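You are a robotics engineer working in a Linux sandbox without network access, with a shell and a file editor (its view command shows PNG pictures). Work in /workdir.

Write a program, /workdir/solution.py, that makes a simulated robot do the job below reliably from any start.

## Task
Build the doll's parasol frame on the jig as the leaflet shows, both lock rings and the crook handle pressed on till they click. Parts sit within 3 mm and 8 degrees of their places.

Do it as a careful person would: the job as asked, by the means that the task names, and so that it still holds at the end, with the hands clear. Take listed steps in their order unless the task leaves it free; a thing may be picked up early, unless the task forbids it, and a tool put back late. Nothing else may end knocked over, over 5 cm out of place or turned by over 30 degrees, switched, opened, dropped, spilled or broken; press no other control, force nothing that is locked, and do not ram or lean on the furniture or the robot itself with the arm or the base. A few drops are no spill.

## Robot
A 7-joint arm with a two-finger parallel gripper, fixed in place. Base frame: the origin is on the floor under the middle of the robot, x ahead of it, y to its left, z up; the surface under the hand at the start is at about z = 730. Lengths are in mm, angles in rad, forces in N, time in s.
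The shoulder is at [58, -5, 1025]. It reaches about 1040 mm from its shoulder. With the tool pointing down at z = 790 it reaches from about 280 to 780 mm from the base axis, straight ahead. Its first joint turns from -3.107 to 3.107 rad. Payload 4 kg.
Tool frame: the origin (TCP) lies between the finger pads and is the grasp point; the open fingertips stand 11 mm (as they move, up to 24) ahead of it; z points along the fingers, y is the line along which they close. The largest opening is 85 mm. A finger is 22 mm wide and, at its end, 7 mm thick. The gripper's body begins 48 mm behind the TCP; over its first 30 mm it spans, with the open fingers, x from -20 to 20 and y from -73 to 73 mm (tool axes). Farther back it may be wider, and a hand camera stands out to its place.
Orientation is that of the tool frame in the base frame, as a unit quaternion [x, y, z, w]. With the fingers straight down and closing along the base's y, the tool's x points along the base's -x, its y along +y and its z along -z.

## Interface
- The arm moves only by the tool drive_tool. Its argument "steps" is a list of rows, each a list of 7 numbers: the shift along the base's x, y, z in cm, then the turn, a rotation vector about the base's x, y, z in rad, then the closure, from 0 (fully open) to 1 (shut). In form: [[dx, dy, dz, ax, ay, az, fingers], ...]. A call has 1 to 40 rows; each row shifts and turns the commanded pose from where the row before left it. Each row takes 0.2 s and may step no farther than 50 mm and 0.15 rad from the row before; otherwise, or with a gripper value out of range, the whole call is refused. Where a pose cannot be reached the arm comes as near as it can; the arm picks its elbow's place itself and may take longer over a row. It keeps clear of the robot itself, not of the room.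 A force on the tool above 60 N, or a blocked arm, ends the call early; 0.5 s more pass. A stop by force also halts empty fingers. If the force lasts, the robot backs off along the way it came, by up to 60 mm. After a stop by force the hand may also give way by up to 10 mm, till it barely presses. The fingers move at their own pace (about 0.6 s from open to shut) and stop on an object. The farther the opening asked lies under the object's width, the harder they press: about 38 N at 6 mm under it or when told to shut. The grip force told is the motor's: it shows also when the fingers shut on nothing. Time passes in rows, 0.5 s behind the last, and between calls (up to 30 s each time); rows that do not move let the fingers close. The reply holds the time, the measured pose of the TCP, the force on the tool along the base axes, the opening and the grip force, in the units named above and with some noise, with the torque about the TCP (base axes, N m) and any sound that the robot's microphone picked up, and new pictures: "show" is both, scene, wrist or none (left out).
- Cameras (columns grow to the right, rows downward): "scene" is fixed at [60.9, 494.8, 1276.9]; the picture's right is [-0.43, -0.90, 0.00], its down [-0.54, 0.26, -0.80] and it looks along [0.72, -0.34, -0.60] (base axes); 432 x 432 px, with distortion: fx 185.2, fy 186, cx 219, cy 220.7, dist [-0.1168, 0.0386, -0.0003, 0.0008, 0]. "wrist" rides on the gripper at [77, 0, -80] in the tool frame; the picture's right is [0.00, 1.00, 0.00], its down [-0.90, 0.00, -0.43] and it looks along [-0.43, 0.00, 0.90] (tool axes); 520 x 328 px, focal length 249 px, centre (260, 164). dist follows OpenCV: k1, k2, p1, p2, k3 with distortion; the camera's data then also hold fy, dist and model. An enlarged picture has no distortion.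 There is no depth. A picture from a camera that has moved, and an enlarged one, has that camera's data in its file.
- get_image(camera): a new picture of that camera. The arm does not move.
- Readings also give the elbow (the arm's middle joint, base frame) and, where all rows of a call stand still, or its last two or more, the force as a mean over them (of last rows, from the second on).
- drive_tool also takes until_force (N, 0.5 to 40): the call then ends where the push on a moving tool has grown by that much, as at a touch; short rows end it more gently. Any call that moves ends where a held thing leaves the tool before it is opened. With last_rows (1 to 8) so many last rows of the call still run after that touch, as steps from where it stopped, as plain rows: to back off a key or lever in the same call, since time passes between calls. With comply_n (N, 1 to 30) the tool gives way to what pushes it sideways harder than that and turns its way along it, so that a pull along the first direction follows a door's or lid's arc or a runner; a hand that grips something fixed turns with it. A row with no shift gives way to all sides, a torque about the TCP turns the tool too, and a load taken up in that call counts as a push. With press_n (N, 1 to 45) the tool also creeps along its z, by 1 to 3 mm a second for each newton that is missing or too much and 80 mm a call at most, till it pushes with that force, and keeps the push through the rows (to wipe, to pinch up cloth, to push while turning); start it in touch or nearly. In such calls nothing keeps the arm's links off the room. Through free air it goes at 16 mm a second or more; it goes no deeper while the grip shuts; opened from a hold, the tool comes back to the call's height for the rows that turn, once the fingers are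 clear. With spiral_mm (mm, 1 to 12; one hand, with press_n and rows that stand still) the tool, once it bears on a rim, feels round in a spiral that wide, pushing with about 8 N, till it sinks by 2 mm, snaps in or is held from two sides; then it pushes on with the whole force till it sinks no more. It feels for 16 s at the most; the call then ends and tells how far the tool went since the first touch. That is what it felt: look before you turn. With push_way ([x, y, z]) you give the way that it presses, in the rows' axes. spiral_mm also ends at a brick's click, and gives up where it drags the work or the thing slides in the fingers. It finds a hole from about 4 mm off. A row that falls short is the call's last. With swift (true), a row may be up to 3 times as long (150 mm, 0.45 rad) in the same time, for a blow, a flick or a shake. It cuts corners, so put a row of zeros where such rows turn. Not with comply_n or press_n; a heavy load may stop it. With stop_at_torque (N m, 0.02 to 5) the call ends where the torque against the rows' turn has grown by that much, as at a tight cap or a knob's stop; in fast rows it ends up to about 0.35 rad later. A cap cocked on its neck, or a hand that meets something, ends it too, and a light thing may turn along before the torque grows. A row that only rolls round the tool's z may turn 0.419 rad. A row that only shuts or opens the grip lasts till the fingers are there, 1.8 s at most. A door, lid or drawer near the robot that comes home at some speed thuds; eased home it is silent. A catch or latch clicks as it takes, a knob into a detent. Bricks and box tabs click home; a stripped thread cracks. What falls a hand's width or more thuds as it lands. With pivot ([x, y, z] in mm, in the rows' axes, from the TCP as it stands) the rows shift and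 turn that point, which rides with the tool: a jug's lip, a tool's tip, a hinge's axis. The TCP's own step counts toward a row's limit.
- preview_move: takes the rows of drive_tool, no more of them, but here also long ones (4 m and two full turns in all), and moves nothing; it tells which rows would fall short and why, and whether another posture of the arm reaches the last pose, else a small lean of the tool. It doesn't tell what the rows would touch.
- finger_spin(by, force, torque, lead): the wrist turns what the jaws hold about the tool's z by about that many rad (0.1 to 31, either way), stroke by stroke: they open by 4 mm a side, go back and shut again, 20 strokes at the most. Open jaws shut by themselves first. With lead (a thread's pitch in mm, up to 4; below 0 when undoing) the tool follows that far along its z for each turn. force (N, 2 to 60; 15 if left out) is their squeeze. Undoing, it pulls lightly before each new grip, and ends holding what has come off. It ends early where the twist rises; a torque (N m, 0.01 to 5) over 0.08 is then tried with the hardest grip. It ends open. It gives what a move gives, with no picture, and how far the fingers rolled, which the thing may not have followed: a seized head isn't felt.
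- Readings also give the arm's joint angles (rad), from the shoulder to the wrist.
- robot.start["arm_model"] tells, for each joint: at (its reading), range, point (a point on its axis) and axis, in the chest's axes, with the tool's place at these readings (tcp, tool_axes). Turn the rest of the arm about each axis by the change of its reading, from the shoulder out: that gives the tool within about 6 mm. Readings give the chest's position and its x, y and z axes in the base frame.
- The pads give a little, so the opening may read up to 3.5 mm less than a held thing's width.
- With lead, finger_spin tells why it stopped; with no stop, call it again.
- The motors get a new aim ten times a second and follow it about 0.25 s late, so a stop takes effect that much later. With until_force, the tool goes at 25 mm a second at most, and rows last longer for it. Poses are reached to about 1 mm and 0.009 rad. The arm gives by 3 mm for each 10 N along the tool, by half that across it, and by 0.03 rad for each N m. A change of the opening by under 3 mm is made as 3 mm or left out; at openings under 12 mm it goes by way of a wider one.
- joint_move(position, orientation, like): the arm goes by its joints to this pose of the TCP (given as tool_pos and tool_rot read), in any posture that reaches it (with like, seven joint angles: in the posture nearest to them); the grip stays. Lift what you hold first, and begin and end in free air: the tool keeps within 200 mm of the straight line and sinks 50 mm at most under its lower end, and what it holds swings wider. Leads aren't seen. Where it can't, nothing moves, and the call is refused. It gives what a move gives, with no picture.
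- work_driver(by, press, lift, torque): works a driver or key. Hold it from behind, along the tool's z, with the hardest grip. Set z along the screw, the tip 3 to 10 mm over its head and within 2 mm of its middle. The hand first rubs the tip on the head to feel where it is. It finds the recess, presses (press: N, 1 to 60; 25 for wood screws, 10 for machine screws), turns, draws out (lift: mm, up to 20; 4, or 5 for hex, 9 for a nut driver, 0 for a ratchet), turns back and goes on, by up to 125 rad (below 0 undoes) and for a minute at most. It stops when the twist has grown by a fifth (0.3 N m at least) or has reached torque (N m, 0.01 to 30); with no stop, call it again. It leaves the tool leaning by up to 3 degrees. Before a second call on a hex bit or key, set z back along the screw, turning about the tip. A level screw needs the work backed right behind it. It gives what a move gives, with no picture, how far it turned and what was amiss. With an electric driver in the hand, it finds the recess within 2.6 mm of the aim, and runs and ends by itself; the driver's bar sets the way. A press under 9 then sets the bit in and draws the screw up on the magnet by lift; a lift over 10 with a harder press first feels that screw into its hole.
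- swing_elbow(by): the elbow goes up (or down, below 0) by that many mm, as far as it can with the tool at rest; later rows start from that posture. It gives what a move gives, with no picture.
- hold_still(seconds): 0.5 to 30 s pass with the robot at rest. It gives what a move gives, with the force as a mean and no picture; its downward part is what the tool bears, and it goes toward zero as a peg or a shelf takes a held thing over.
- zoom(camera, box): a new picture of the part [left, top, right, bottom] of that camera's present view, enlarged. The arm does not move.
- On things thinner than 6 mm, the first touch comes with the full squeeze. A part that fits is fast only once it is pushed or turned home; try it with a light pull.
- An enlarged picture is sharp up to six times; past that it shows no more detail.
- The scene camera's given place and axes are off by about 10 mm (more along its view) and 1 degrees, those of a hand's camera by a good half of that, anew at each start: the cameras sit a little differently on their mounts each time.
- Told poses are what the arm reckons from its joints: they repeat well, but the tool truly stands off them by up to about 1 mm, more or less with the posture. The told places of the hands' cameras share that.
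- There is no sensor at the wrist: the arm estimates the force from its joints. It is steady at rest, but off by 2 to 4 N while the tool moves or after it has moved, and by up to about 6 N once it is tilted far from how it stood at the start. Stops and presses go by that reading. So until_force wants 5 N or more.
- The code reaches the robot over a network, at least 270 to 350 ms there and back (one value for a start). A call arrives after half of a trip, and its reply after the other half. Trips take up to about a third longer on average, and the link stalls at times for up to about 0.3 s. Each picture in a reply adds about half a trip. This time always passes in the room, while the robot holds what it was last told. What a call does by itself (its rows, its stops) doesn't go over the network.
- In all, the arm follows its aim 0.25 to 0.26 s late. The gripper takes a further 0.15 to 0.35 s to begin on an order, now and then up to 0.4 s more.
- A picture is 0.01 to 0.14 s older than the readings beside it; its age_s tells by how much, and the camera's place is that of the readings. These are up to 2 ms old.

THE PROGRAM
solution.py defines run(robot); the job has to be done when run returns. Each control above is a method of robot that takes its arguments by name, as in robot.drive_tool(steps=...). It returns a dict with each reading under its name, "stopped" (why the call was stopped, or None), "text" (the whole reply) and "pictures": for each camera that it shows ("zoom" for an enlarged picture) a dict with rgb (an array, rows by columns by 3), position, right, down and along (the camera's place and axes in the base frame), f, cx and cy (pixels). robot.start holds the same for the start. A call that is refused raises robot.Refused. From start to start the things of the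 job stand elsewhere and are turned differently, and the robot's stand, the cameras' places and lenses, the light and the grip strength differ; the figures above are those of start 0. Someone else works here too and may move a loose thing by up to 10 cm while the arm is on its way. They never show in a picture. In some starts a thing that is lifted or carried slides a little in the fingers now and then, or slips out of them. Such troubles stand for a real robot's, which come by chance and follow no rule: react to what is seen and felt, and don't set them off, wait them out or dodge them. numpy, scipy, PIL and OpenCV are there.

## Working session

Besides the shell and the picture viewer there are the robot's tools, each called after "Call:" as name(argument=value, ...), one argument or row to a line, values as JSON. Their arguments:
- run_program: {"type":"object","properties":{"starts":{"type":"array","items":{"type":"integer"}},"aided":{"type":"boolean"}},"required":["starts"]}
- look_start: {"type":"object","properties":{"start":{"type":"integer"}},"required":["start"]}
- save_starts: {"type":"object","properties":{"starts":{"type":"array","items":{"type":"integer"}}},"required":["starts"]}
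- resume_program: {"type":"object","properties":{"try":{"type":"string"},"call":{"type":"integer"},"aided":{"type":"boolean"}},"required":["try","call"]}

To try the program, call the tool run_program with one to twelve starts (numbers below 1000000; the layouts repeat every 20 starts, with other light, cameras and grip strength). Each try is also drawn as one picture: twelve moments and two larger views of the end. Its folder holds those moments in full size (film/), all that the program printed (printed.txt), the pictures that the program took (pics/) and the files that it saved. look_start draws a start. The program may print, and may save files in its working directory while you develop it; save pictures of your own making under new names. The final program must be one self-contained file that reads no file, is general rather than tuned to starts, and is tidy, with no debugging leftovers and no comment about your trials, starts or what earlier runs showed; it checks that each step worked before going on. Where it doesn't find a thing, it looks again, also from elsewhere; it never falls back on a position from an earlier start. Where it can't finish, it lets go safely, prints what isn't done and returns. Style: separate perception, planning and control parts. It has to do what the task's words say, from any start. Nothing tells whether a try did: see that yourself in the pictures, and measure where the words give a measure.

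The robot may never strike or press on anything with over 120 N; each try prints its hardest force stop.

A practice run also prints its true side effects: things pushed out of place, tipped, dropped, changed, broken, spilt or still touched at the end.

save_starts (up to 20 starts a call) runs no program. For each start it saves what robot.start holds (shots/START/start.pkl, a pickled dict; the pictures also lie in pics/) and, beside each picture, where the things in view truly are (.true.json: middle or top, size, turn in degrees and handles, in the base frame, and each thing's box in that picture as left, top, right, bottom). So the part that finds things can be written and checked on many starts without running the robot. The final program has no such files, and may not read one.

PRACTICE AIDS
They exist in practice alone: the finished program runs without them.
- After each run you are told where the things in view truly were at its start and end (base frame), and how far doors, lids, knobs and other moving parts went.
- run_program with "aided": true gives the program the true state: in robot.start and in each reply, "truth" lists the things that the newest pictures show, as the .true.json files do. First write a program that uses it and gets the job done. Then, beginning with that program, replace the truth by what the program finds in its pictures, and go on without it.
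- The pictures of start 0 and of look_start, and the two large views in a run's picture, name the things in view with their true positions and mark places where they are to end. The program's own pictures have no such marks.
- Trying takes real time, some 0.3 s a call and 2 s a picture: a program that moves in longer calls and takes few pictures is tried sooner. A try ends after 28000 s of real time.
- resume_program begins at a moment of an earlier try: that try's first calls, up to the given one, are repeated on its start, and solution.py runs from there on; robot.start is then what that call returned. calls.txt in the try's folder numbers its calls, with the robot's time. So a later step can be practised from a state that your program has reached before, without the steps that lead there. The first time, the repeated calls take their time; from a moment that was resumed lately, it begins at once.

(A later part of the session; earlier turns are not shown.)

```bash
cd /workdir && cat src/40_motion.py src/45_handling.py
```

```text
# ======================================================================================
# Planning: the arm's postures and its routes
# ======================================================================================

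SHOULDER = np.array([60.0, 0.0, 1024.6])
UPPER_ARM, FOREARM, HAND_LENGTH = 420.7, 314.4, 309.5
JOINT_LOW = np.array([-3.05, -0.4, -3.05, 0.035, -3.05, -2.04, -3.05])
JOINT_HIGH = np.array([3.05, 2.2, 3.05, 2.53, 3.05, 2.04, 3.05])
LINKS = ((0, 0, 0), (0, -11.8, UPPER_ARM), (0, 0, 0), (0, 12.8, FOREARM), (0, 0, 0), (0, 0, HAND_LENGTH), (0, 0, 0))
ROW_SHIFT, ROW_TURN = 44.0, 0.135
UNUSABLE = 1e3


def joint_turns(index, angles):
    """The rotations of one joint for a batch of angles, and its axis."""
    c, s, zero, one = np.cos(angles), np.sin(angles), np.zeros_like(angles), np.ones_like(angles)
    if index % 2:
        return np.stack([c, zero, s, zero, one, zero, -s, zero, c], 1).reshape(-1, 3, 3), np.array([0, 1.0, 0])
    sign = 1.0 if index == 0 else -1.0
    return np.stack([c, -sign * s, zero, sign * s, c, zero, zero, zero, one], 1).reshape(-1, 3, 3), sign * UP


def forward(joints):
    """For a batch of postures: the tool's poses, the Jacobians (m, rad) and the elbows."""
    axes, place = np.tile(np.eye(3), (len(joints), 1, 1)), np.tile(SHOULDER, (len(joints), 1))
    hinges, places = [], []
    for index, link in enumerate(LINKS):
        turns, axis = joint_turns(index, joints[:, index])
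        hinges.append(axes @ axis)
        places.append(place)
        axes = axes @ turns
        place = place + axes @ np.array(link, float)
    hinges, places = np.stack(hinges, 1), np.stack(places, 1)
    poses = np.tile(np.eye(4), (len(joints), 1, 1))
    poses[:, :3, :3], poses[:, :3, 3] = axes * [-1, -1, 1], place
    jacobians = np.concatenate([np.cross(hinges, place[:, None] - places) / 1000, hinges], 2).transpose(0, 2, 1)
    return poses, jacobians, places[:, 3]


def wrist_of(pose):
    return pose[:3, 3] - HAND_LENGTH * pose[:3, 2]


def postures(pose):
    """Postures, elbow up, that put the tool near this pose."""
    reach = wrist_of(pose) - SHOULDER
    distance = norm(reach)
    if not 250 < distance < UPPER_ARM + FOREARM - 3:
        return np.zeros((0, 7))
    out = reach / distance
    along = (distance ** 2 + UPPER_ARM ** 2 - FOREARM ** 2) / (2 * distance)
    up = unit(UP - out * out[2])
    swivels = np.linspace(-0.9, 0.9, 13)[:, None]
    elbows = along * out + np.sqrt(UPPER_ARM ** 2 - along ** 2) * (np.cos(swivels) * up + np.sin(swivels) * np.cross(out, up))
    forwards = np.where(elbows[:, :2] @ out[:2] > -40, 1, -1)
    q1 = np.arctan2(elbows[:, 1] * forwards, elbows[:, 0] * forwards)
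    q2 = np.arccos(elbows[:, 2] / UPPER_ARM) * forwards
    axes = joint_turns(0, q1)[0] @ joint_turns(1, q2)[0]
    forearm = np.einsum("nij,ni->nj", axes, unit(reach - elbows))
    q3, q4 = np.arctan2(-forearm[:, 1], forearm[:, 0]), np.arccos(forearm[:, 2])
    axes = axes @ joint_turns(2, q3)[0] @ joint_turns(3, q4)[0]
    rest = axes.transpose(0, 2, 1) @ (pose[:3, :3] * [-1, -1, 1])
    q5, q6 = -np.arctan2(rest[:, 1, 2], rest[:, 0, 2]), np.arccos(np.clip(rest[:, 2, 2], -1, 1))
    q7 = -np.arctan2(rest[:, 2, 1], -rest[:, 2, 0])
    plain = np.c_[q1, q2, q3, q4, q5, q6, q7]
    return np.vstack([plain, np.c_[plain[:, :4], wrap(q5 + np.pi), -q6, wrap(q7 + np.pi)]])


def elbow_offset(poses, elbows):
    """How far each elbow has swung out of the upright plane through the shoulder and the wrist."""
    out = unit((poses[:, :3, 3] - HAND_LENGTH * poses[:, :3, 2] - SHOULDER)[:, :2])
    return np.abs(out[:, 0] * (elbows - SHOULDER)[:, 1] - out[:, 1] * (elbows - SHOULDER)[:, 0])


def strain(joints, poses, jacobians, elbows):
    """How near each posture is to a joint's end, to a singularity, to the robot's body or to the bench."""
    room = np.minimum(joints - JOINT_LOW, JOINT_HIGH - joints)
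    ease = np.sqrt(np.maximum(np.linalg.eigvalsh(jacobians @ jacobians.transpose(0, 2, 1))[:, 0], 1e-9))
    cost = 2 * np.sum(np.maximum(1 - room / 0.35, 0) ** 2, 1) + (0.06 / ease) ** 2
    cost += np.maximum(1 - (elbows[:, 2] - SHOULDER[2]) / 200, 0) ** 2 + (elbow_offset(poses, elbows) / 260) ** 4
    return cost + UNUSABLE * ((room.min(1) < 0.06) | (ease < 0.018) | (elbows[:, 2] < SHOULDER[2] + 30))


def track(joints, path):
    """Follows a path of poses from a batch of postures as the arm would: last postures, worst strains."""
    joints, worst = joints.copy(), np.zeros(len(joints))
    for pose in path:
        for _ in range(6):
            poses, jacobians, elbows = forward(joints)
            turns = Rotation.from_matrix(pose[:3, :3] @ poses[:, :3, :3].transpose(0, 2, 1)).as_rotvec()
            errors = np.c_[(pose[:3, 3] - poses[:, :3, 3]) / 1000, turns]
            if np.all((norm(errors) < 0.004) | (worst >= UNUSABLE)):
                break
            damped = jacobians @ jacobians.transpose(0, 2, 1) + 1e-4 * np.eye(6)
            steps = np.einsum("nij,ni->nj", jacobians, np.linalg.solve(damped, errors[..., None])[..., 0])
            joints += steps * np.minimum(1, 0.3 / np.maximum(np.abs(steps).max(1, keepdims=True), 1e-9))
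        worst = np.maximum(worst, strain(joints, poses, jacobians, elbows) + UNUSABLE * (norm(errors) > 0.006))
        if worst.min() >= UNUSABLE:
            break
    return joints, worst


def side_and_slant(pose):
    """Splits a tool's orientation into its camera's bearing and a slant away from straight down."""
    upright = swing(pose[:3, 2], -UP) @ pose
    return yaw_of(upright), rotation_vector(inverse(upright) @ pose)


def blend(start, end, parts, long_way=False):
    """Poses between two tool poses; the tool turns about the vertical the short or the long way round."""
    (side0, slant0), (side1, slant1) = side_and_slant(start), side_and_slant(end)
    sweep = wrap(side1 - side0)
    sweep -= long_way * 2 * np.pi * np.sign(sweep)
    return [shift(*(start[:3, 3] + part * (end[:3, 3] - start[:3, 3]))) @ tool_axes(side0 + part * sweep)
            @ turn(slant0 + part * (slant1 - slant0)) for part in parts]


def stretch(start, end, row_shift=ROW_SHIFT, long_way=False, eased=True):
    """The poses of the rows from one pose to another, starting and ending gently."""
    probe = blend(start, end, (0, 0.02, 0.5, 0.52, 0.98, 1), long_way)
    angle = 50 * max(gap(a, b)[1] for a, b in zip(probe[::2], probe[1::2]))
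    full = max(norm(end[:3, 3] - start[:3, 3]) / row_shift, angle / ROW_TURN, 0.01)
    count = int(np.ceil(full + 1.5 * eased))
    speeds = np.minimum(1, (np.minimum(np.arange(count), np.arange(count)[::-1]) + 1) / 2.5) if eased else np.ones(count)
    while speeds.max() * full > speeds.sum():
        speeds = np.insert(speeds, len(speeds) // 2, speeds.max())
    return blend(start, end, np.cumsum(speeds) / speeds.sum(), long_way)


def through(poses, row_shift=ROW_SHIFT):
    return [poses[0]] + [pose for start, end in zip(poses, poses[1:]) for pose in stretch(start, end, row_shift, eased=False)]


def surface_points(shape, spacing=4.0):
    """Points along a shape's edges and round sides."""
    edges = np.concatenate([shape.outline(eye) for eye in np.diag([1e4, 1e4, 1e4])[:1 + bool(len(shape.barrels))]])
    points = [np.linspace(a, b, int(norm(b - a) / spacing) + 2) for a, b in edges]
    points = np.vstack([*points, shape.corners])
    return points[np.unique(np.round(points / (0.6 * spacing)), axis=0, return_index=True)[1]]


@functools.cache
def skin(shape):
    return surface_points(shape)


class Obstacles:
    """The table and the things on it, as the hand and its load must keep clear of them."""

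    def __init__(self, bodies):
        self.bodies = list(bodies)
        self.points = np.vstack([np.zeros((0, 3))] + [apply(body.pose, skin(body.shape)) for body in self.bodies])
        self.boxes = [apply(body.pose, body.shape.corners) for body in self.bodies]
        self.boxes = [(corners.min(0), corners.max(0)) for corners in self.boxes]

    def room(self, shape, pose, limit=20.0):
        """How far a shape at this pose stays from everything, up to the limit."""
        corners = apply(pose, shape.corners)
        low, high = corners.min(0) - limit, corners.max(0) + limit
        room = min(limit, corners[:, 2].min() - TABLE_Z)
        near = self.points[np.all((self.points > low) & (self.points < high), 1)]
        if len(near):
            room = min(room, shape.clearance(apply(inverse(pose), near), limit).min())
        for body, (start, end) in zip(self.bodies, self.boxes):
            inside = corners[np.all((corners > start - limit) & (corners < end + limit), 1)]
            if len(inside):
                room = min(room, body.shape.clearance(apply(inverse(body.pose), inside), limit).min())
        return room

    def room_on(self, path, carried, limit=20.0, give_up=-np.inf):
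        """The least room along a path of tool poses for the bodies that ride with the tool."""
        least = limit
        for pose, body in itertools.product(path, carried):
            least = min(least, self.room(body.shape, pose @ body.pose, least))
            if least < give_up:
                break
        return least


def hand_bodies(opening):
    """The pads and the rest of the hand."""
    return [Body(shape(round(opening)), np.eye(4), in_hand=True) for shape in (pads_shape, bulk_shape)]


def work_strain(work):
    """The least strain with which any posture gets through these tool poses."""
    starts = postures(work[0])
    return track(starts, through(work, 60))[1].min() if len(starts) else UNUSABLE


def lifted(pose, height, upright):
    """The pose raised to this height, set upright if wanted, and drawn in or out where the arm needs that."""
    if height <= pose[2, 3] and not upright:
        return pose
    pose = raised(pose, max(height - pose[2, 3], 0))
    if upright:
        pose = shift(*pose[:3, 3]) @ tool_axes(side_and_slant(pose)[0])
    reach = wrist_of(pose) - SHOULDER
    flat = np.clip(norm(reach[:2]), 230, np.sqrt(max(700 ** 2 - reach[2] ** 2, 230 ** 2)))
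    return shift(*(unit(reach[:2]) * flat - reach[:2])) @ pose


@dataclass
class Route:
    """Rows to drive, then (if the posture has to change) a move by the joints, then more rows."""
    first: list
    swap: tuple = None
    last: list = field(default_factory=list)


def plan_route(start, joints, work, obstacles, carried):
    """A free route to the first of the poses `work` that ends in a posture fit for them all."""
    goal, job, now = work[0], through(work, 60), np.array([joints], float)
    least, lowest = work_strain(work), max(start[2, 3], goal[2, 3])
    bearable = max(12.0, track(now, [start])[1][0] + 2)
    heights = [lowest] + [h for h in TABLE_Z + np.array([90, 130, 180, 240, 290, 340]) if h > lowest + 15]

    def free(first, second, long_way=False):
        needed = min(12.0, max(0.7 * obstacles.room_on([pose for pose in (first, second) if pose is start or pose is goal],
                                                       carried), 0.5))
        return obstacles.room_on(stretch(first, second, 14, long_way, False), carried, needed + 1, needed) >= needed

    def rows(first, second, long_way=False):
        return stretch(first, second, ROW_SHIFT, long_way) if max(gap(first, second)) > 1e-4 else []

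    fallback = None
    for upright, height in [(False, 0), *itertools.product((False, True), heights)]:
        above, over = lifted(start, height, upright), lifted(goal, height, upright)
        for long_way in (False, True):
            path = rows(start, above) + rows(above, over, long_way) + rows(over, goal)
            arrived, on_way = track(now, path)
            at_work = track(arrived, job)[1][0] if on_way[0] < bearable else UNUSABLE
            good = at_work < least + 1.2
            if (good or (at_work < 6 and not fallback)) and free(above, over, long_way) and free(start, above) and free(over, goal):
                fallback = Route(path)
                if good:
                    return fallback
    for height, upright in itertools.product(heights, (False, True)):
        above, over = lifted(start, height, upright), lifted(goal, height, upright)
        risen, rising = track(now, rows(start, above))
        options = postures(over)
        if rising[0] >= bearable or not len(options):
            continue
        options = track(options, [over])[0]
        costs = track(options, [over, *rows(over, goal), *job])[1] + 0.15 * np.abs(options - risen).max(1)
        if costs.min() >= UNUSABLE or not (free(start, above) and free(over, goal)):
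            continue
        for best in np.argsort(costs)[:3]:
            sweep = forward(np.linspace(risen[0], options[best], 40))[0]
            if costs[best] < UNUSABLE and obstacles.room_on(sweep, carried, 41, 40) >= 40:
                return Route(rows(start, above), (over, options[best]), rows(over, goal))
    return fallback


def way_out(pose, obstacles, carried):
    """The lowest pose straight above this one at which the hand and its load are clear of all things."""
    for height in range(0, 260, 10):
        if obstacles.room_on([raised(pose, height)], carried, 4) >= 3:
            return raised(pose, height)
    return raised(pose, 40)


# ======================================================================================
# Planning: grips, the ways to and from the parts' places, and viewpoints
# ======================================================================================

HOVER = 38.0
STEEPEST = 62 * DEG
PAD_ROOM, BULK_ROOM = 0.6, 3.0


@dataclass
class Way:
    """How the hand takes or leaves a part that has this pose: its path down, and the posture that it needs."""
    grip: Grip
    pose: np.ndarray
    path: list
    joints: np.ndarray
    cost: float


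def easiest_posture(tool, joints):
    """What it costs to hold the tool at this pose, coming from these joints, and the posture for it."""
    options = postures(tool) if tool[2, 2] < -np.cos(STEEPEST) else []
    if not len(options):
        return UNUSABLE, joints
    costs = strain(options, *forward(options)) + 0.2 * np.abs(options - joints).max(1)
    return costs.min(), options[costs.argmin()]


def crowding(obstacles, path, opening):
    """What it costs to pass this near to the things around."""
    pads, bulk = hand_bodies(opening)
    poses = through(path, 6)[::-1]
    if obstacles.room_on(poses, [pads], 2, PAD_ROOM) < PAD_ROOM:
        return UNUSABLE
    room = obstacles.room_on(poses, [bulk], 14, BULK_ROOM)
    return UNUSABLE if room < BULK_ROOM else ((14 - room) / 8) ** 2


def cheapest(ways, extra_cost):
    """The best usable way; extra_cost is slow, and is asked only about ways that may still win."""
    best = None
    for way in sorted(ways, key=lambda way: way.cost):
        if way.cost >= (UNUSABLE if best is None else best.cost - 0.3):
            break
        way.cost += extra_cost(way)
        if way.cost < (UNUSABLE if best is None else best.cost):
            best = way
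    return best


def approach(tool, height=HOVER):
    """The path down to a grip, along the pads' faces."""
    across = tool[:3, 1]
    return [shift(*(height * unit(UP - across * across[2]))) @ tool, tool]


def ways_at(poses, grip, joints, height):
    for pose in poses:
        tool = pose @ grip.pose
        cost, posture = easiest_posture(tool, joints) if abs(tool[2, 1]) < 0.6 else (UNUSABLE, joints)
        yield Way(grip, pose, approach(tool, height), posture, cost + 6 * tool[2, 1] ** 2)


def way_to_take(part, grip, others, joints):
    """The best way to take a part with this grip; `others` are the obstacles without the part."""
    itself = Obstacles([part])

    def extra_cost(way):
        if crowding(itself, way.path, grip.opening) >= UNUSABLE or work_strain(way.path) >= UNUSABLE:
            return UNUSABLE
        return max(crowding(others, way.path, grip.opening), crowding(others, way.path[1:], grip.width))

    return cheapest(ways_at([part.pose @ twin for twin in part.kind.twins], grip, joints, HOVER), extra_cost)


def way_to_leave(poses, height, grip, others, joints):
    """The best way to lower a part, held with this grip, from that height into one of the poses."""
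    def extra_cost(way):
        opened = crowding(others, approach(way.path[1]), grip.opening)
        if opened >= UNUSABLE or work_strain(way.path) >= UNUSABLE:
            return UNUSABLE
        return max(opened, crowding(others, way.path, grip.width))

    return cheapest(ways_at(poses, grip, joints, height), extra_cost)


def plan_transfer(part, poses, height, others, joints):
    """The way to take a part so that it can be lowered into one of the poses, or None."""
    best, least = None, UNUSABLE
    for grip in sorted(part.kind.grips, key=lambda grip: grip.cost):
        if grip.cost > least - 1.5:
            break
        take = way_to_take(part, grip, others, joints)
        leave = take and way_to_leave(poses, height, grip, others, take.joints)
        if leave and grip.cost + take.cost + leave.cost < least:
            best, least = take, grip.cost + take.cost + leave.cost
    return best


def free_spots(chart, things, near, count=3):
    """Places on the bare table, well within reach and away from its edges and from all things."""
    bare = chart.table.copy()
    for body in things:
        bare &= ~chart.footprint(apply(body.pose, body.shape.corners))
    room = cv2.distanceTransform(bare, cv2.DIST_L2, 5) * chart.cell
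    cost = np.abs(norm(chart.places - SHOULDER[:2]) - 500) + 0.15 * norm(chart.places - near[:2]) + 4 * np.maximum(90 - room, 0)
    cost[room < 45] = np.inf
    spots = []
    while len(spots) < count and np.isfinite(cost.min()):
        spots.append(np.r_[chart.places.reshape(-1, 2)[cost.argmin()], TABLE_Z])
        cost[norm(chart.places - spots[-1][:2]) < 80] = np.inf
    return spots


def viewpoint(point, distance, side, elevation):
    """The tool's pose that shows the point from that side, a little above the fingers."""
    eye = point + distance * (heading(side) * np.cos(elevation) + UP * np.sin(elevation))
    axes = tool_axes(side, 76 * DEG - elevation)
    return shift(*(eye - apply(axes, NOMINAL_MOUNT[:3, 3]))) @ axes


def plan_view(point, distance, elevation, obstacles, joints, carried, side=None, avoid=()):
    """A free viewpoint that the arm gets to easily: near the given side, and away from the sides to avoid."""
    ways = []
    for azimuth, slant in itertools.product(np.arange(0, 360, 15) * DEG, (0, 15, -15)):
        tool = viewpoint(point, distance, azimuth, elevation + slant * DEG)
        cost, posture = easiest_posture(tool, joints)
        cost += abs(slant) / 15 + sum(6 * max(0, 1 - abs(wrap(azimuth - other)) / 1.5) for other in avoid)
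        ways.append(Way(None, tool, [tool], posture, cost + (0 if side is None else 4 * wrap(azimuth - side) ** 2)))

    def extra_cost(way):
        eye = apply(way.pose, NOMINAL_MOUNT[:3, 3])
        sight = point + np.linspace(0.2, 1, 25)[:, None] * (eye - point)
        blocked = any(body.shape.clearance(apply(inverse(body.pose), sight), 15).min() < 12 for body in obstacles.bodies)
        return 1.5 * blocked + UNUSABLE * (obstacles.room_on(way.path, carried, 21, 20) < 20)

    best = cheapest(ways, extra_cost)
    return best and best.pose
```

```bash
cd /workdir && cat src/50_arm.py src/55_scout.py
```

```text
# ======================================================================================
# Control: the arm, its gripper and its camera
# ======================================================================================

class Setback(Exception):
    """A step did not go as planned; it may be tried again."""


class Impasse(Exception):
    """The job can't go on."""


class Arm:
    def __init__(self, robot):
        self.robot = robot
        self.mount = Body(None, NOMINAL_MOUNT.copy())
        self.asked_opening = MAX_OPENING
        self.sounds = []
        self._note(robot.start)
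        self.aim = self.pose

    def _note(self, reply):
        self.reply = reply
        self.pose = shift(*reply["tool_pos"])
        self.pose[:3, :3] = Rotation.from_quat(reply["tool_rot"]).as_matrix()
        self.joints = np.array(reply["joint angles"], float)
        self.opening = float(reply["width"])
        self.sounds += [line for line in reply.get("text", "").splitlines() if line.startswith("heard")]

    @property
    def clicked(self):
        return any("snap" in sound or "click" in sound for sound in self.sounds)

    def drive(self, path, **options):
        """Drives a row to each pose of the path. Returns why it stopped short, if it did."""
        closure = float(1 - self.asked_opening / MAX_OPENING)
        for first in range(0, len(path), 40):
            rows, last = [], self.aim
            for pose in path[first:first + 40]:
                turning = rotation_vector(pose[:3, :3] @ last[:3, :3].T)
                rows.append([*map(float, (pose[:3, 3] - last[:3, 3]) / 10), *map(float, turning), closure])
                last = pose
            self._note(self.robot.drive_tool(steps=rows, **options))
            off, askew = gap(self.pose, last)
            if self.reply["stopped"] or off > 12 or askew > 0.06:
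                self.aim = self.pose
                return self.reply["stopped"] or "fell short"
            self.aim = last
        return None

    def move(self, goal, row_shift=ROW_SHIFT):
        """Goes straight to a pose through free air."""
        stopped = self.drive(stretch(self.aim, goal, row_shift))
        if stopped:
            raise Setback(f"the arm stopped on its way: {stopped}")

    def follow(self, route):
        stopped = self.drive(route.first)
        if route.swap and not stopped:
            pose, like = route.swap
            quaternion = Rotation.from_matrix(pose[:3, :3]).as_quat()
            try:
                self._note(self.robot.joint_move(position=pose[:3, 3].tolist(), orientation=quaternion.tolist(),
                                                 like=like.tolist()))
            except self.robot.Refused as refusal:
                raise Setback(f"the arm can't change its posture: {refusal}") from None
            stopped = self.reply["stopped"]
            self.aim = self.pose if stopped else pose
            stopped = stopped or self.drive(route.last)
        if stopped:
            raise Setback(f"the arm stopped on its way: {stopped}")

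    def centre_elbow(self, allowed):
        """Swings the elbow up if it stands farther out to a side than allowed."""
        if elbow_offset(*forward(self.joints[None])[::2])[0] > allowed:
            self._note(self.robot.swing_elbow(by=300))

    def ask_opening(self, opening):
        """Has the fingers go to this opening during the next rows."""
        self.asked_opening = min(opening, MAX_OPENING)

    def set_opening(self, opening):
        self.ask_opening(opening)
        self.drive([self.aim])

    def picture(self, points=None, margin=6.0):
        """A picture from the hand's camera, enlarged to show these points with a margin (mm) round them."""
        box = None if points is None else self._box(np.atleast_2d(points), margin)
        reply = self.robot.get_image(camera="wrist") if box is None else self.robot.zoom(camera="wrist", box=box)
        view = View(reply["pictures"]["wrist" if box is None else "zoom"], self.mount, self.opening)
        drift = twist_between(self.aim, view.tool)
        if norm(drift[:3]) < 3:
            self.aim = nudged(self.aim, 0.5 * drift)
        return view

    def _box(self, points, margin):
        whole = self.robot.start["pictures"]["wrist"]
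        size = np.array(whole["rgb"].shape[1::-1], float)
        local = apply(inverse(self.aim @ self.mount.pose), points)
        depth = np.maximum(local[:, 2:], 30)
        pixels = [whole["cx"], whole["cy"]] + whole["f"] * local[:, :2] / depth
        low = np.clip((pixels - margin * whole["f"] / depth).min(0), 0, size)
        high = np.clip((pixels + margin * whole["f"] / depth).max(0), 0, size)
        share = max(((high - low) / size).max() / 1.1, 1 / 6.6)
        if share > 0.85:
            return None
        corner = np.clip((low + high - share * size) / 2, 0, (1 - share) * size)
        return [int(value) for value in (*corner, *(corner + share * size))]


# ======================================================================================
# Control: looking round
# ======================================================================================

KIT = {NOTCH: 1, RUNNER: 1, CUP: 1, RING: 2, SLEEVE: 1, COLLAR: 1, CROOK: 1, RIB: 6, STRETCHER: 6}


class Scout:
    """Moves the hand's camera about, and keeps what is known of the things."""

    def __init__(self, arm):
        self.arm = arm
        self.fixtures, self.parts = {}, []
        self.chart = None

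    @property
    def held(self):
        return next((part for part in self.parts if part.in_hand), None)

    @property
    def jig(self):
        return self.fixtures[JIG]

    def things(self, without=None):
        return [body for body in [*self.fixtures.values(), *self.parts] if body is not without and not body.in_hand]

    def carried(self):
        opening = self.arm.opening if self.held else max(self.arm.opening, self.arm.asked_opening)
        return hand_bodies(opening) + [self.held] * (self.held is not None)

    def travel(self, work):
        """Goes round all known things to the first of these tool poses, in a posture fit for them all."""
        arm, obstacles = self.arm, Obstacles(self.things())
        for allowed, rise in ((130, 0), (30, 0), (30, 60)):
            clear = raised(way_out(arm.aim, obstacles, self.carried()), rise)
            if clear[2, 3] > arm.aim[2, 3] + 1:
                arm.move(clear, 10)
            arm.centre_elbow(allowed)
            route = plan_route(arm.aim, arm.joints, work, obstacles, self.carried())
            if route:
                return arm.follow(route)
        raise Setback("there is no free route")

    def look(self, points, distance, elevation, side=None, avoid=(), margin=6.0):
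        """Goes to see the points from a free viewpoint."""
        points = np.atleast_2d(points)
        middle = (points.min(0) + points.max(0)) / 2
        pose = plan_view(middle, distance, elevation, Obstacles(self.things()), self.arm.joints, self.carried(), side, avoid)
        if pose is None:
            raise Setback("there is no free viewpoint")
        self.travel([pose])
        return self.arm.picture(points, margin)

    def look_round(self, points, distance, elevations, margin=6.0):
        """Views of the points from different sides."""
        views, middle = [], np.atleast_2d(points).mean(0)
        for elevation in elevations:
            taken = [bearing(view.eye - middle) for view in views]
            views.append(self.look(points, distance, elevation * DEG, avoid=taken, margin=margin))
        return views

    def overview(self, attempt):
        """Charts the table from a fan of high viewpoints; each attempt has other ones."""
        if not self.held:
            self.arm.ask_opening(MAX_OPENING)
        wider, radius = 12 * (attempt % 4), (540, 470, 600)[attempt % 3]
        sides = np.arange(-42 - wider, 110 + wider, 25) * DEG
        if self.chart is not None and JIG in self.fixtures:
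            table = self.chart.places[self.chart.table > 0]
            sides = [side for side in sides if norm(table - 600 * heading(side)[:2]).min() < 60]
        if bearing(self.arm.aim[:3, 3]) > np.mean(sides):
            sides = sides[::-1]
        views = []
        for side in sides:
            self.travel([shift(*(radius * heading(side) + (TABLE_Z + 420) * UP)) @ tool_axes(side + np.pi / 2, -25 * DEG)])
            views.append(self.arm.picture())
        self.chart = Chart(views, np.array([300.0, 200.0]), 850, 5)

    def survey(self):
        """Finds the fixtures and all parts."""
        for attempt in range(4):
            self.overview(attempt)
            found = {fixture: self.chart.find_fixture(fixture) for fixture in FIXTURES}
            found = {fixture: Body(fixture.shape, pose) for fixture, (score, pose) in found.items() if score > 0.45}
            if len(found) == len(FIXTURES) or (attempt and {JIG, BOARD, RACK} <= set(found)):
                break
        else:
            raise Impasse("the jig, the board or the rack is nowhere to be seen")
        self.fixtures, self.parts = found, []
        self.calibrate()
        for fixture in (BOARD, RACK):
            self.measure(fixture, fixture.holds)
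            self.parts += [Part(kind.shape, found[fixture].pose @ place, kind=kind) for kind, place in fixture.holds]
        if LEAFLET in found:
            found[LEAFLET].slack = (12, 20, 0, 0, 0, 0.04)
            fit(self.chart.views, [found[LEAFLET]], reach=10)
        self.jig.pose = self.jig.pose @ turn_z(SIXTH * round(wrap(yaw_of(found[BOARD].pose) - yaw_of(self.jig.pose)) / SIXTH))
        self.find_missing(fresh=True)

    def calibrate(self):
        """Finds the jig's exact pose, and how the camera truly sits on the hand."""
        self.jig.slack, mount_slack = (6, 6, 0, 0, 0, 0.04), [5, 5, 5, 0.01, 0.01, 0.01]
        fit(self.chart.views, [self.jig], reach=7, mount_slack=mount_slack, wobble=0.4)
        centre = apply(self.jig.pose, [0, 0, 110])
        views = [self.look(centre, distance, elevation * DEG, bearing(centre) + turned, margin=200)
                 for turned, distance, elevation in ((-2, 200, 52), (-0.9, 290, 62), (0.4, 190, 72), (1.9, 200, 48))]
        fit(views, [self.jig], reach=10, mount_slack=mount_slack, wobble=0.4)
        if self.jig.score < SEEN:
            raise Setback("the jig doesn't look as it should")
        self.chart = Chart(self.chart.views + views, np.array([300.0, 200.0]), 850, 5)

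    def measure(self, fixture, load):
        """Finds the exact pose of the board or the rack, and which way round it stands with its load of parts."""
        body = self.fixtures[fixture]
        slab = Body(Shape().prism(fixture.patch, 0, fixture.level), body.pose, (6, 6, 0, 0, 0, 0.04))
        fit(self.chart.views, [slab], self.things(body), 6)
        loaded = Body(Shape().add(fixture.shape, np.eye(4)), slab.pose, (2, 2, 0, 0, 0, 0.01))
        for kind, place in load:
            loaded.shape.add(kind.shape, place)
        view = self.look(apply(slab.pose, fixture.patch), 330, 80 * DEG, margin=50)
        best_fit([view], loaded, [slab.pose, slab.pose @ turn_z(np.pi)], self.things(body), 4)
        body.pose = loaded.pose
        self.chart.views.append(view)

    def missing(self):
        return [kind for kind, count in KIT.items() for _ in range(count - sum(part.kind is kind for part in self.parts))]

    def find_missing(self, near=None, fresh=False):
        """Finds the parts whose places aren't known, the likelier near a given place."""
        for attempt in range(4):
            if not self.missing():
                return
            if attempt or not fresh:
                self.overview(attempt)
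            for kind in self.missing():
                spots = self.chart.spots(kind, self.parts + [self.fixtures[f] for f in self.fixtures if f is LEAFLET])
                if near is not None:
                    spots.sort(key=lambda spot: -spot[0] / (1 + (norm(spot[1][:2] - near[:2]) / 250) ** 2))
                any(self.identify(kind, place) for _, place in spots[:2 + attempt])

    def identify(self, kind, place):
        """Looks closely at a place; if a part of this kind lies there, it is added to the known ones."""
        try:
            views = self.look_round(place, 150 + 1.5 * kind.radius, (72, 68), 1.3 * kind.radius + 22)
        except Setback:
            return False
        under = [body for body in self.things() if body.shape.clearance(apply(inverse(body.pose), [place]), 60)[0] < 30]
        part = locate(kind, views, place, (0, 14, 27) if under else (0,), self.things())
        if part.score < FOUND or any(norm(part.middle - other.middle) < 6 for other in self.parts):
            return False
        self.parts.append(part)
        return True
```

```bash
cd /workdir && cat src/60_job.py; cat dev/hooks.py dev/resume.py dev/devlib.py dev/lg.sh dev/vs.py
```

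```text
# ======================================================================================
# Control: taking and placing parts
# ======================================================================================

LYING_SLACK = (2, 2, 0.5, 0.01, 0.01, 0.08)
HELD_SLACK = (0.5, 0.3, 0.5, 0.006, 0.015, 0.01)
SLID_SLACK = (4, 0.5, 4, 0.01, 0.15, 0.02)
SEATED_SLACK = (1, 1, 1.5, 0.02, 0.02, 0.06)
LOCAL_SLACK = (0.5, 0.5, 0.3, 0, 0, 0)
TOUCH = 8.0
ARM_STIFFNESS = 1.8


@dataclass(eq=False)
class Step:
    """A part's place on the jig: how high above it the part is lined up, at which heights its way down
    gets tight, and whether it must be pressed home till it clicks."""
    kind: Kind
    place: np.ndarray
    height: float
    tight: tuple = ()
    clicks: bool = False


class Builder(Scout):
    """Takes the parts and puts them in their places."""

    def __init__(self, arm):
        super().__init__(arm)
        self.grip = None
        self.done = {}
        self.last_seen = None

    def lose(self, part, reason):
        """Forgets where the part is."""
        self.last_seen = apply(self.arm.pose @ part.pose if part.in_hand else part.pose, part.kind.middle)
        self.parts.remove(part)
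        return Setback(f"the {part.kind.name} {reason}")

    def lower(self, tool, tight=(), past=2.0):
        """Goes straight down past a tool pose until it feels a touch. Returns how high above the pose it ended."""
        heights = [self.arm.aim[2, 3] - tool[2, 3]]
        self.arm.move(raised(tool, heights[0]), 10)
        while heights[-1] > -past:
            slow = any(-2 < heights[-1] - level < 6 for level in (*tight, 0))
            heights.append(max(heights[-1] - (1.3 if slow else 5), -past))
        self.arm.drive([raised(tool, height) for height in heights[1:]], until_force=TOUCH)
        self.check_hold()
        return self.arm.pose[2, 3] - tool[2, 3]

    def press(self, tool):
        """Pushes down from where the hand is, harder each time, until there is a click."""
        arm = self.arm
        for force in (27, 34, 40):
            if not arm.clicked:
                arm.drive([raised(tool, -depth) for depth in np.arange(1, force / ARM_STIFFNESS + 3, 1.5)], until_force=force)
                arm.move(tool, 5)
        self.check_hold()
        return arm.clicked

    def check_hold(self):
        if self.held and self.arm.opening < max(self.grip.width - 4, 0.55 * self.grip.width):
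            raise self.lose(self.held, "slipped out of the fingers")

    def take(self, part, way):
        arm, grip = self.arm, way.grip
        arm.ask_opening(grip.opening)
        self.travel(way.path)
        part.pose, part.slack = way.pose, slack_for(part.kind, LYING_SLACK)
        view = arm.picture(apply(part.pose, part.shape.corners))
        fit([view], [part], self.things(), 3 * view.scale_at(part.middle))
        if part.score < SEEN:
            raise self.lose(part, "isn't where it was")
        hover, tool = approach(part.pose @ grip.pose)
        arm.move(hover, 10)
        if arm.drive(stretch(hover, tool, 5, eased=False) + [tool], until_force=TOUCH):
            raise self.lose(part, "or something near it was in the fingers' way")
        arm.set_opening(0)
        if abs(arm.opening - grip.width + 1) > min(3, 0.45 * grip.width):
            arm.set_opening(grip.opening)
            raise self.lose(part, "was missed by the fingers")
        part.pose, part.in_hand, self.grip = inverse(grip.pose), True, grip
        arm.move(raised(arm.aim, HOVER), 10)

    def sight(self, marks=()):
        """Measures how the part sits in the hand. Returns how far the jig now seems to stand off its known pose."""
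        part, kind = self.held, self.held.kind
        view = self.arm.picture(np.vstack([apply(self.arm.aim @ part.pose, part.shape.corners), *marks]), 4)
        scale, spin = view.scale_at(view.tool[:3, 3]), [0, 0, 0, 0, 0, 0.1 * (kind.turns > 1)]
        slid = Body(part.shape, part.pose, slack_for(kind, SLID_SLACK) + spin, True)
        starts = [shift(x, 0, z) @ part.pose for x, z in ((0, 0), (4, 0), (-4, 0), (0, 5), (0, -4))]
        best_fit([view], slid, starts, self.things(), 2.5 * scale)
        jig = Body(JIG.shape, self.jig.pose, LOCAL_SLACK)
        part.slack = slack_for(kind, HELD_SLACK) + spin
        fit([view], [part], self.things(), 0.8 * scale)
        if slid.score > part.score + 0.05:
            part.pose = slid.pose
        fit([view], [part, jig], self.things(self.jig), 1.2 * scale)
        return jig.pose @ inverse(self.jig.pose)

    def way_down(self, poses, height):
        """How to lower the held part, as it now sits in the hand, into one of the poses."""
        grip = Grip(inverse(self.held.pose), self.grip.width, 0)
        return way_to_leave(poses, height, grip, Obstacles(self.things()), self.arm.joints)

    def release(self, tool, pose):
        """Opens the fingers at this tool pose, where the part has the given pose, and draws them off."""
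        part = self.held
        self.arm.move(tool, 5)
        self.arm.set_opening(self.grip.opening)
        part.pose, part.in_hand = pose, False
        self.arm.move(approach(tool)[0], 15)

    def put(self, step):
        """Puts the held part in its place."""
        arm, part, goal = self.arm, self.held, self.goal_of(step)
        marks = circle(140, 40, 6) if step.kind in (RIB, STRETCHER) else circle(6, STICK_TOP - 12, 4)
        for _ in range(4):
            way = self.way_down([goal @ twin for twin in part.kind.twins], step.height)
            if way is None:
                break
            self.travel(way.path)
            offset = self.sight([apply(self.jig.pose, marks)])
            tool = offset @ way.pose @ inverse(part.pose)
            off, askew = gap(tool, way.path[1])
            if off > 3 or askew > 3 * DEG:
                continue
            arm.sounds.clear()
            if self.lower(tool, step.tight) < 2.5 and (not step.clicks or self.press(tool)):
                self.release(tool, way.pose)
                return self.check_place(part, step, offset)
            arm.move(raised(tool, step.height), 10)
        self.set_down()
        raise Setback(f"the {part.kind.name} wouldn't go into its place")

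    def check_place(self, part, step, offset):
        view = self.arm.picture(apply(part.pose, part.shape.corners))
        seen = Body(part.shape, offset @ part.pose, slack_for(part.kind, SEATED_SLACK))
        fit([view], [seen], self.things(part), 2 * view.scale_at(part.middle))
        if seen.score < SEEN:
            raise self.lose(part, "didn't stay in its place")
        if part.kind.turns > 1:
            part.pose = part.pose @ turn_z(wrap(yaw_of(seen.pose) - yaw_of(part.pose)))
        part.placed, self.done[step] = True, part

    def resting_places(self, part):
        """Sets of poses in which a part may be set down for a new grip, the more useful ones first."""
        kind = part.kind
        if kind in (RIB, STRETCHER):
            lanes = [self.fixtures[RACK].pose @ place for held, place in RACK.holds if held is kind]
            free = [lane for lane in lanes if all(gap(lane, other.pose)[0] > 20 for other in self.things(part))]
            return [[lane] for lane in sorted(free, key=lambda lane: norm(lane[:2, 3] - SHOULDER[:2]))[:3]]
        spots = free_spots(self.chart, self.things(part), apply(self.jig.pose, [0, 0, 0]))
        yaws = np.arange(0, 360, 15 if kind.turns == 1 else 30) * DEG
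        return [[level_pose(spot, yaw) @ kind.lying(up) @ twin for yaw in yaws for twin in kind.twins]
                for up in (UP, heading(0), heading(SIXTH / 2)) for spot in spots]

    def set_down(self, places=None):
        """Sets the held part down where it can be taken anew."""
        for poses in places or self.resting_places(self.held):
            way = self.way_down(poses, 25)
            if way:
                self.travel(way.path)
                self.sight()
                tool = way.pose @ inverse(self.held.pose)
                above = self.lower(tool)
                return self.release(raised(tool, above + 0.5) if above > 1.5 else tool, way.pose)
        raise Impasse(f"the {self.held.kind.name} can't be set down")

    def goal_of(self, step):
        """The step's place in the base frame; a rod's pin follows its hub's slot."""
        goal = self.jig.pose @ step.place
        if step.kind not in (RIB, STRETCHER):
            return goal
        hub = next(part for part in self.parts if part.kind is (NOTCH if step.kind is RIB else RUNNER))
        aside = PIN_RADIUS * wrap(yaw_of(hub.pose) - yaw_of(goal), SIXTH)
        return goal @ shift(y=aside) @ turn_z(-aside / (118 if step.kind is RIB else 84))

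    def fetch(self, step):
        """Takes a part for the step with a grip that lets it be put in its place, by way of other grips if need be."""
        goals = [self.goal_of(step) @ twin for twin in step.kind.twins]
        for _ in range(4):
            loose = sorted((part for part in self.parts if part.kind is step.kind and not part.placed),
                           key=lambda part: norm(part.middle[:2] - SHOULDER[:2]))
            if not loose:
                raise Setback(f"no {step.kind.name} is to be seen")
            part = loose[0]
            others = Obstacles(self.things(part))
            way = plan_transfer(part, goals, step.height, others, self.arm.joints)
            if way:
                return self.take(part, way)
            for poses in self.resting_places(part):
                way = plan_transfer(part, poses, 25, others, self.arm.joints)
                if way:
                    self.take(part, way)
                    self.set_down([poses])
                    break
            else:
                raise self.lose(part, "lies where it can't be gripped")
        raise Setback(f"no good grip on the {step.kind.name} was found")

    def recover(self):
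        """Gets clear after a setback, and finds what has gone missing."""
        try:
            self.check_hold()
        except Setback:
            pass
        self.arm.move(raised(self.arm.aim, 30), 10)
        if self.parts and not self.held:
            self.find_missing(self.last_seen)

    def persist(self, action):
        """Does something; after a setback, recovers and tries it again."""
        for attempt in range(6):
            try:
                if attempt:
                    self.recover()
                return action()
            except Setback as setback:
                reason = setback
                print(f"Setback: {reason}")
        raise Impasse(reason)

    def build(self, step):
        if not self.held:
            self.fetch(step)
        self.put(step)


# ======================================================================================
# The job
# ======================================================================================

def on_stick(kind, z, tight=(), clicks=False, gap_above=7.0):
    return Step(kind, shift(z=z), STICK_TOP + gap_above - z, tuple(level - z for level in tight), clicks)


def spokes(kind, z, slope):
    return [Step(kind, turn_z(k * SIXTH) @ shift(PIN_RADIUS, 0, z) @ turn_y(slope), 22.0, (7,)) for k in range(6)]


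LEAFLET_STEPS = [
    on_stick(NOTCH, 34, (200, 170)),
    *spokes(RIB, 44.5, 0.3 * DEG),
    on_stick(RING, 48.5, (58,), clicks=True),
    on_stick(SLEEVE, 58, (200, 170)),
    on_stick(RUNNER, 80, (200, 170)),
    *spokes(STRETCHER, 90.5, 28 * DEG),
    on_stick(RING, 94.5, (124,), clicks=True),
    on_stick(CUP, 160, (190,)),
    on_stick(COLLAR, 173, (200,), gap_above=14),
    on_stick(CROOK, 184, (200,), clicks=True, gap_above=20),
]


def run(robot):
    builder = Builder(Arm(robot))
    try:
        builder.persist(builder.survey)
        for step in LEAFLET_STEPS:
            builder.persist(functools.partial(builder.build, step))
        builder.arm.move(raised(builder.arm.aim, 60))
    except (Impasse, Setback) as reason:
        print(f"Stopped: {reason}")
    left = [step.kind.name for step in LEAFLET_STEPS if step not in builder.done]
    print("Not done: " + ", ".join(left) if left else "The frame is built.")


# ---------------- dev hooks ----------------
import pickle, time, re
np.set_printoptions(precision=2, suppress=True, linewidth=200)
_log = open('log.txt', 'a', buffering=1)
def dlog(*a): _log.write(' '.join(map(str, a)) + '\n')
class Spy:
    def __init__(s, robot): s._r = robot; s.n = 0; s.t = 0
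    def __getattr__(s, name):
        f = getattr(s._r, name)
        if name in ('start', 'Refused'): return f
        def g(**kw):
            r = f(**kw); s.n += 1
            if 'tool_pos' in r:
                known = ('time', 'tool_pos', 'tool_rot', 'force', 'moment', 'width', 'gripper_force', 'joint angles', 'elbow', 'chest')
                extra = [l for l in r['text'].split('\n') if l and not l.startswith(known) and not l.startswith(('truth', 'joints allow', 'mean force'))]
                st = kw.get('steps'); s.t = r['time']
                dlog('  #%d %.1fs %s%s %s pos %s F %s w %.1f %s %s' % (s.n, r['time'], name, len(st) if st else '', {k: v for k, v in kw.items() if k not in ('steps', 'position', 'orientation', 'like')} or '', np.array(r['tool_pos']), np.array(r['force']), r['width'], r['stopped'] or '', ' | '.join(extra)[:300]))
            return r
        return g
_fit = fit; _nfit = [0]
def _name(b):
    if getattr(b, 'kind', None): return b.kind.name.replace(' ', '')
    return {id(f.shape): f.name.replace(' ', '') for f in [*FIXTURES, *KIT]}.get(id(b.shape), 'body')
def _draw(v, bodies, others):
    im = (255 * (v.rgb[..., ::-1] / 255.) ** 0.75).astype(np.uint8).copy()
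    for b in bodies:
        pts, px, n = v.edge_samples(b, [*bodies, *others], 4)
        if not len(pts): continue
        w, s = v.steps(px, n, 3); ok = (s * np.exp(-0.5 * w ** 2)).max(1) > 0.3
        for p, o in zip(np.round(px).astype(int), ok): im[p[1], p[0]] = (0, 255, 0) if o else (255, 0, 255)
    return im
def fit(views, bodies, others=(), *a, **kw):
    import sys
    caller = sys._getframe(1).f_code.co_name
    before = [b.pose for b in bodies]; out = _fit(views, bodies, others, *a, **kw)
    if caller in QUIET: return out
    _nfit[0] += 1
    for b, p in zip(bodies, before):
        dlog('fit%d %s %s%s score %.2f d %s spread %s' % (_nfit[0], caller, _name(b), '(held)' * b.in_hand, b.score, twist_between(p, b.pose) * [1, 1, 1, 57.3, 57.3, 57.3], b.spread * [1, 1, 1, 57.3, 57.3, 57.3]))
    if kw.get('mount_slack') is not None: dlog('  mount', twist_between(NOMINAL_MOUNT, views[0].mount.pose) * [1, 1, 1, 57.3, 57.3, 57.3], 'wobble', out[:, :3].ravel())
    for k, v in enumerate(views):
        if len(views) > 1 or True: cv2.imwrite('f%03d%s_%s_%s.jpg' % (_nfit[0], 'abcdefghijklmnop'[k] if len(views) > 1 else '', caller, _name(bodies[0])), _draw(v, bodies, others), [1, 92])
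    return out
QUIET = ('best_fit',)
_best_fit = best_fit
def best_fit(views, body, poses, others, reach):
    import sys
    caller = sys._getframe(1).f_code.co_name
    T = _best_fit(views, body, poses, others, reach); _nfit[0] += 1
    dlog('fit%d %s best %s%s score %.2f ev %.1f d %s mid %s tilt %.0f | %s' % (_nfit[0], caller, _name(body), '(held)' * body.in_hand, body.score, body.evidence, twist_between(poses[0], body.pose) * [1, 1, 1, 57.3, 57.3, 57.3], body.pose[:3, 3], tilt_of(body.pose) / DEG, ' '.join('%.2f/%.1f/%.0f' % (t.score, t.evidence, tilt_of(t.pose) / DEG) for t in T)))
    for k, v in enumerate(views): cv2.imwrite('f%03d%s_%s_%s.jpg' % (_nfit[0], 'abcdefghijklmnop'[k] if len(views) > 1 else '', caller, _name(body)), _draw(v, [body], [o for o in others if o is not body]), [1, 92])
    return T
_picture = Arm.picture; _npic = [0]
def _pic(self, *a, **kw):
    aim = self.aim; v = _picture(self, *a, **kw); _npic[0] += 1
    dlog('  pic%d #%d zoom %.1f view-aim %s view-pose %s q %s' % (_npic[0], self.robot.n, v.focal / 249.1, v.tool[:3, 3] - aim[:3, 3], v.tool[:3, 3] - self.pose[:3, 3], self.joints))
    B = BUILDER[0]
    state = [(_name(b), b.pose, b.in_hand, getattr(b, 'placed', False)) for b in [*B.fixtures.values(), *B.parts]]
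    cam = v.tool @ NOMINAL_MOUNT
    pickle.dump(dict(png=cv2.imencode('.png', v.rgb)[1], f=v.focal, cx=v.centre[0], cy=v.centre[1], position=cam[:3, 3], right=cam[:3, 0], down=cam[:3, 1], along=cam[:3, 2], width=self.opening, mount=self.mount.pose, state=state, call=self.robot.n), open('v%03d.pkl' % _npic[0], 'wb'))
    return v
Arm.picture = _pic
BUILDER = [None]
_init = Builder.__init__
def _binit(self, arm):
    BUILDER[0] = self; arm.robot = Spy(arm.robot); _init(self, arm)
Builder.__init__ = _binit
def _wrap(cls, name, describe):
    f = getattr(cls, name)
    def g(self, *a, **kw):
        t = time.process_time(); dlog('>> %s %s' % (name, describe(self, *a, **kw)))
        try: r = f(self, *a, **kw)
        except (Setback, Impasse) as e:
            dlog('!! %s: %s' % (name, e)); raise
        if name in ('lower', 'press'): dlog('<< %s ended %.1f %s' % (name, r, self.arm.sounds))
        if name == 'build': dlog('<< build cpu %.1f' % (time.process_time() - t))
        return r
    setattr(cls, name, g)
def _grip(g): return 'w %.0f lean %.0f cost %.1f' % (g.width, np.arccos(-g.pose[2, 2]) / DEG * np.sign(-g.pose[0, 2]), g.cost)
_wrap(Builder, 'build', lambda s, step: '========== %d %s' % (LEAFLET_STEPS.index(step), step.kind.name))
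_wrap(Builder, 'take', lambda s, p, w: '%s at %s tilt %.0f %s waycost %.1f' % (p.kind.name, p.middle, tilt_of(p.pose) / DEG, _grip(w.grip), w.cost))
for _n in ('put', 'lower', 'press', 'set_down', 'recover', 'overview', 'calibrate'): _wrap(Builder, _n, lambda s, *a, **k: '')
_wrap(Builder, 'identify', lambda s, k, p: '%s %s' % (k.name, p))
_print = print
def print(*a): dlog('PRINT', *a); _print(*a)


# ---------------- dev resume ----------------
import glob
_SH={f.name:f for f in FIXTURES}
_KI={k.name.replace(' ',''):k for k in KIT}
def _load(run,n,mount=None):
    d=pickle.load(open('/workdir/runs/%s/v%03d.pkl'%(run,n),'rb')); d['rgb']=cv2.imdecode(d['png'],1); return d
def restore(robot,run,n,charts=8):
    d=_load(run,n)
    if 'wrist' not in robot.start.get('pictures',{}):
        robot.start.setdefault('pictures',{}).update(robot.get_image(camera='wrist')['pictures'])
    if 'tool_pos' not in robot.start or 'joint angles' not in robot.start:
        robot.start.update({k:v for k,v in robot.hold_still(seconds=0.5).items() if k!='pictures'})
    B=Builder(Arm(robot)); B.arm.mount.pose=d['mount']; B.arm.asked_opening=B.arm.opening
    for a,p,h,pl in d['state']:
        if a in _SH: B.fixtures[_SH[a]]=Body(_SH[a].shape,p)
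        else: B.parts.append(Part(_KI[a].shape,p,in_hand=h,kind=_KI[a],placed=pl))
    B.chart=Chart([View(_load(run,k),B.arm.mount,85) for k in range(1,charts+1)],np.array([300.,200.]),850,5)
    for part in B.parts:
        if part.placed:
            steps=[s for s in LEAFLET_STEPS if s.kind is part.kind]
            B.done[min(steps,key=lambda s:norm(apply(B.jig.pose@s.place,part.kind.middle)-part.middle))]=part
    return B
import sys,glob,pickle,json,os
sys.path.insert(0,'/workdir/dev')
from sheet import sheet
_src=''
for _f in sorted(glob.glob('/workdir/src/*.py')):
    exec(compile(open(_f).read(),_f,'exec'),globals())
np.set_printoptions(precision=2,suppress=True,linewidth=170)
def load_view(f,mount,opening=None):
    if f.endswith('.pkl'):
        d=pickle.load(open(f,'rb'))
    else:
        d=json.load(open(f[:-4]+'.json')); d['rgb']=cv2.imread(f)[...,::-1]
    v=View(d,mount,opening if opening is not None else d.get('width',85)); v.raw=d; v.name=os.path.basename(f)[:-4]
    return v
def overlay(v,bodies,others=(),scale=1,spacing=4,gamma=0.75,crop=None):
    im=(255*(v.rgb[...,::-1]/255.)**gamma).astype(np.uint8)
    im=cv2.resize(im,None,fx=scale,fy=scale,interpolation=cv2.INTER_CUBIC); allpx=[]
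    for b in bodies:
        pts,px,n=v.edge_samples(b,[*bodies,*others],spacing)
        if not len(pts): continue
        allpx.append(px)
        w,s=v.steps(px,n,3); ok=(s*np.exp(-0.5*w**2)).max(1)>0.3
        for p,o in zip(px,ok):
            q=np.round((p+0.5)*scale-0.5).astype(int)
            im[max(q[1],0):q[1]+1+(scale>1),max(q[0],0):q[0]+1+(scale>1)]=(0,255,0) if o else (255,0,255)
    if crop and allpx:
        c=(np.vstack(allpx).min(0)+np.vstack(allpx).max(0))/2*scale; h=np.array(crop)//2
        c=np.clip(c,h,np.maximum(np.array(im.shape[1::-1])-h,h)).astype(int); im=im[c[1]-h[1]:c[1]+h[1],c[0]-h[0]:c[0]+h[0]]
    return im
SH={f.name:f.shape for f in FIXTURES}
KI={k.name.replace(' ',''):k for k in (NOTCH,RUNNER,RING,SLEEVE,CUP,COLLAR,CROOK,RIB,STRETCHER)}
def load_pic(run,n,mount=None):
    """view and the world as believed when it was taken"""
    d=pickle.load(open(glob.glob('/workdir/runs/%s*/v%03d.pkl'%(run,n))[0],'rb')); d['rgb']=cv2.imdecode(d['png'],1)
    v=View(d,mount or Body(None,d['mount']),d['width']); v.raw=d
    W=[Body(SH[a],p) if a in SH else Part(KI[a].shape,p,in_hand=h,kind=KI[a],placed=pl) for a,p,h,pl in d['state']]
    return v,W
def D6(a,b): return twist_between(a,b)*[1,1,1,57.3,57.3,57.3]
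#!/bin/bash
# lg.sh run [from] [to] : brief log
grep -v "^  #\|^  pic\|^>> put\|^>> lower\|^<< build\|^  mount" runs/$1/log.txt | awk '/sight .*held.* score/ && !/best/ {n++; if(n%2==1) next} {print}' | sed 's/ spread.*//; s/ mid \[.*//; s/  */ /g' | cut -c1-150 | sed -n "${2:-1},${3:-999}p"
import sys; sys.path.insert(0,'/workdir/dev')
import pickle,cv2,glob,numpy as np
from sheet import sheet
# vs.py ncol scale files...
n=int(sys.argv[1]); sc=float(sys.argv[2]); fs=sys.argv[3:]
ims=[]
for f in fs:
    im=cv2.imdecode(pickle.load(open(f,'rb'))['png'],1)[...,::-1] if f.endswith('.pkl') else cv2.imread(f)
    if sc!=1: im=cv2.resize(im,None,fx=sc,fy=sc,interpolation=cv2.INTER_AREA if sc<1 else cv2.INTER_CUBIC)
    ims.append(im)
sheet(ims,n,'/workdir/dev/s.png',['/'.join(f.split('/')[-2:]).split('.')[0].replace('_start','.') for f in fs])
```

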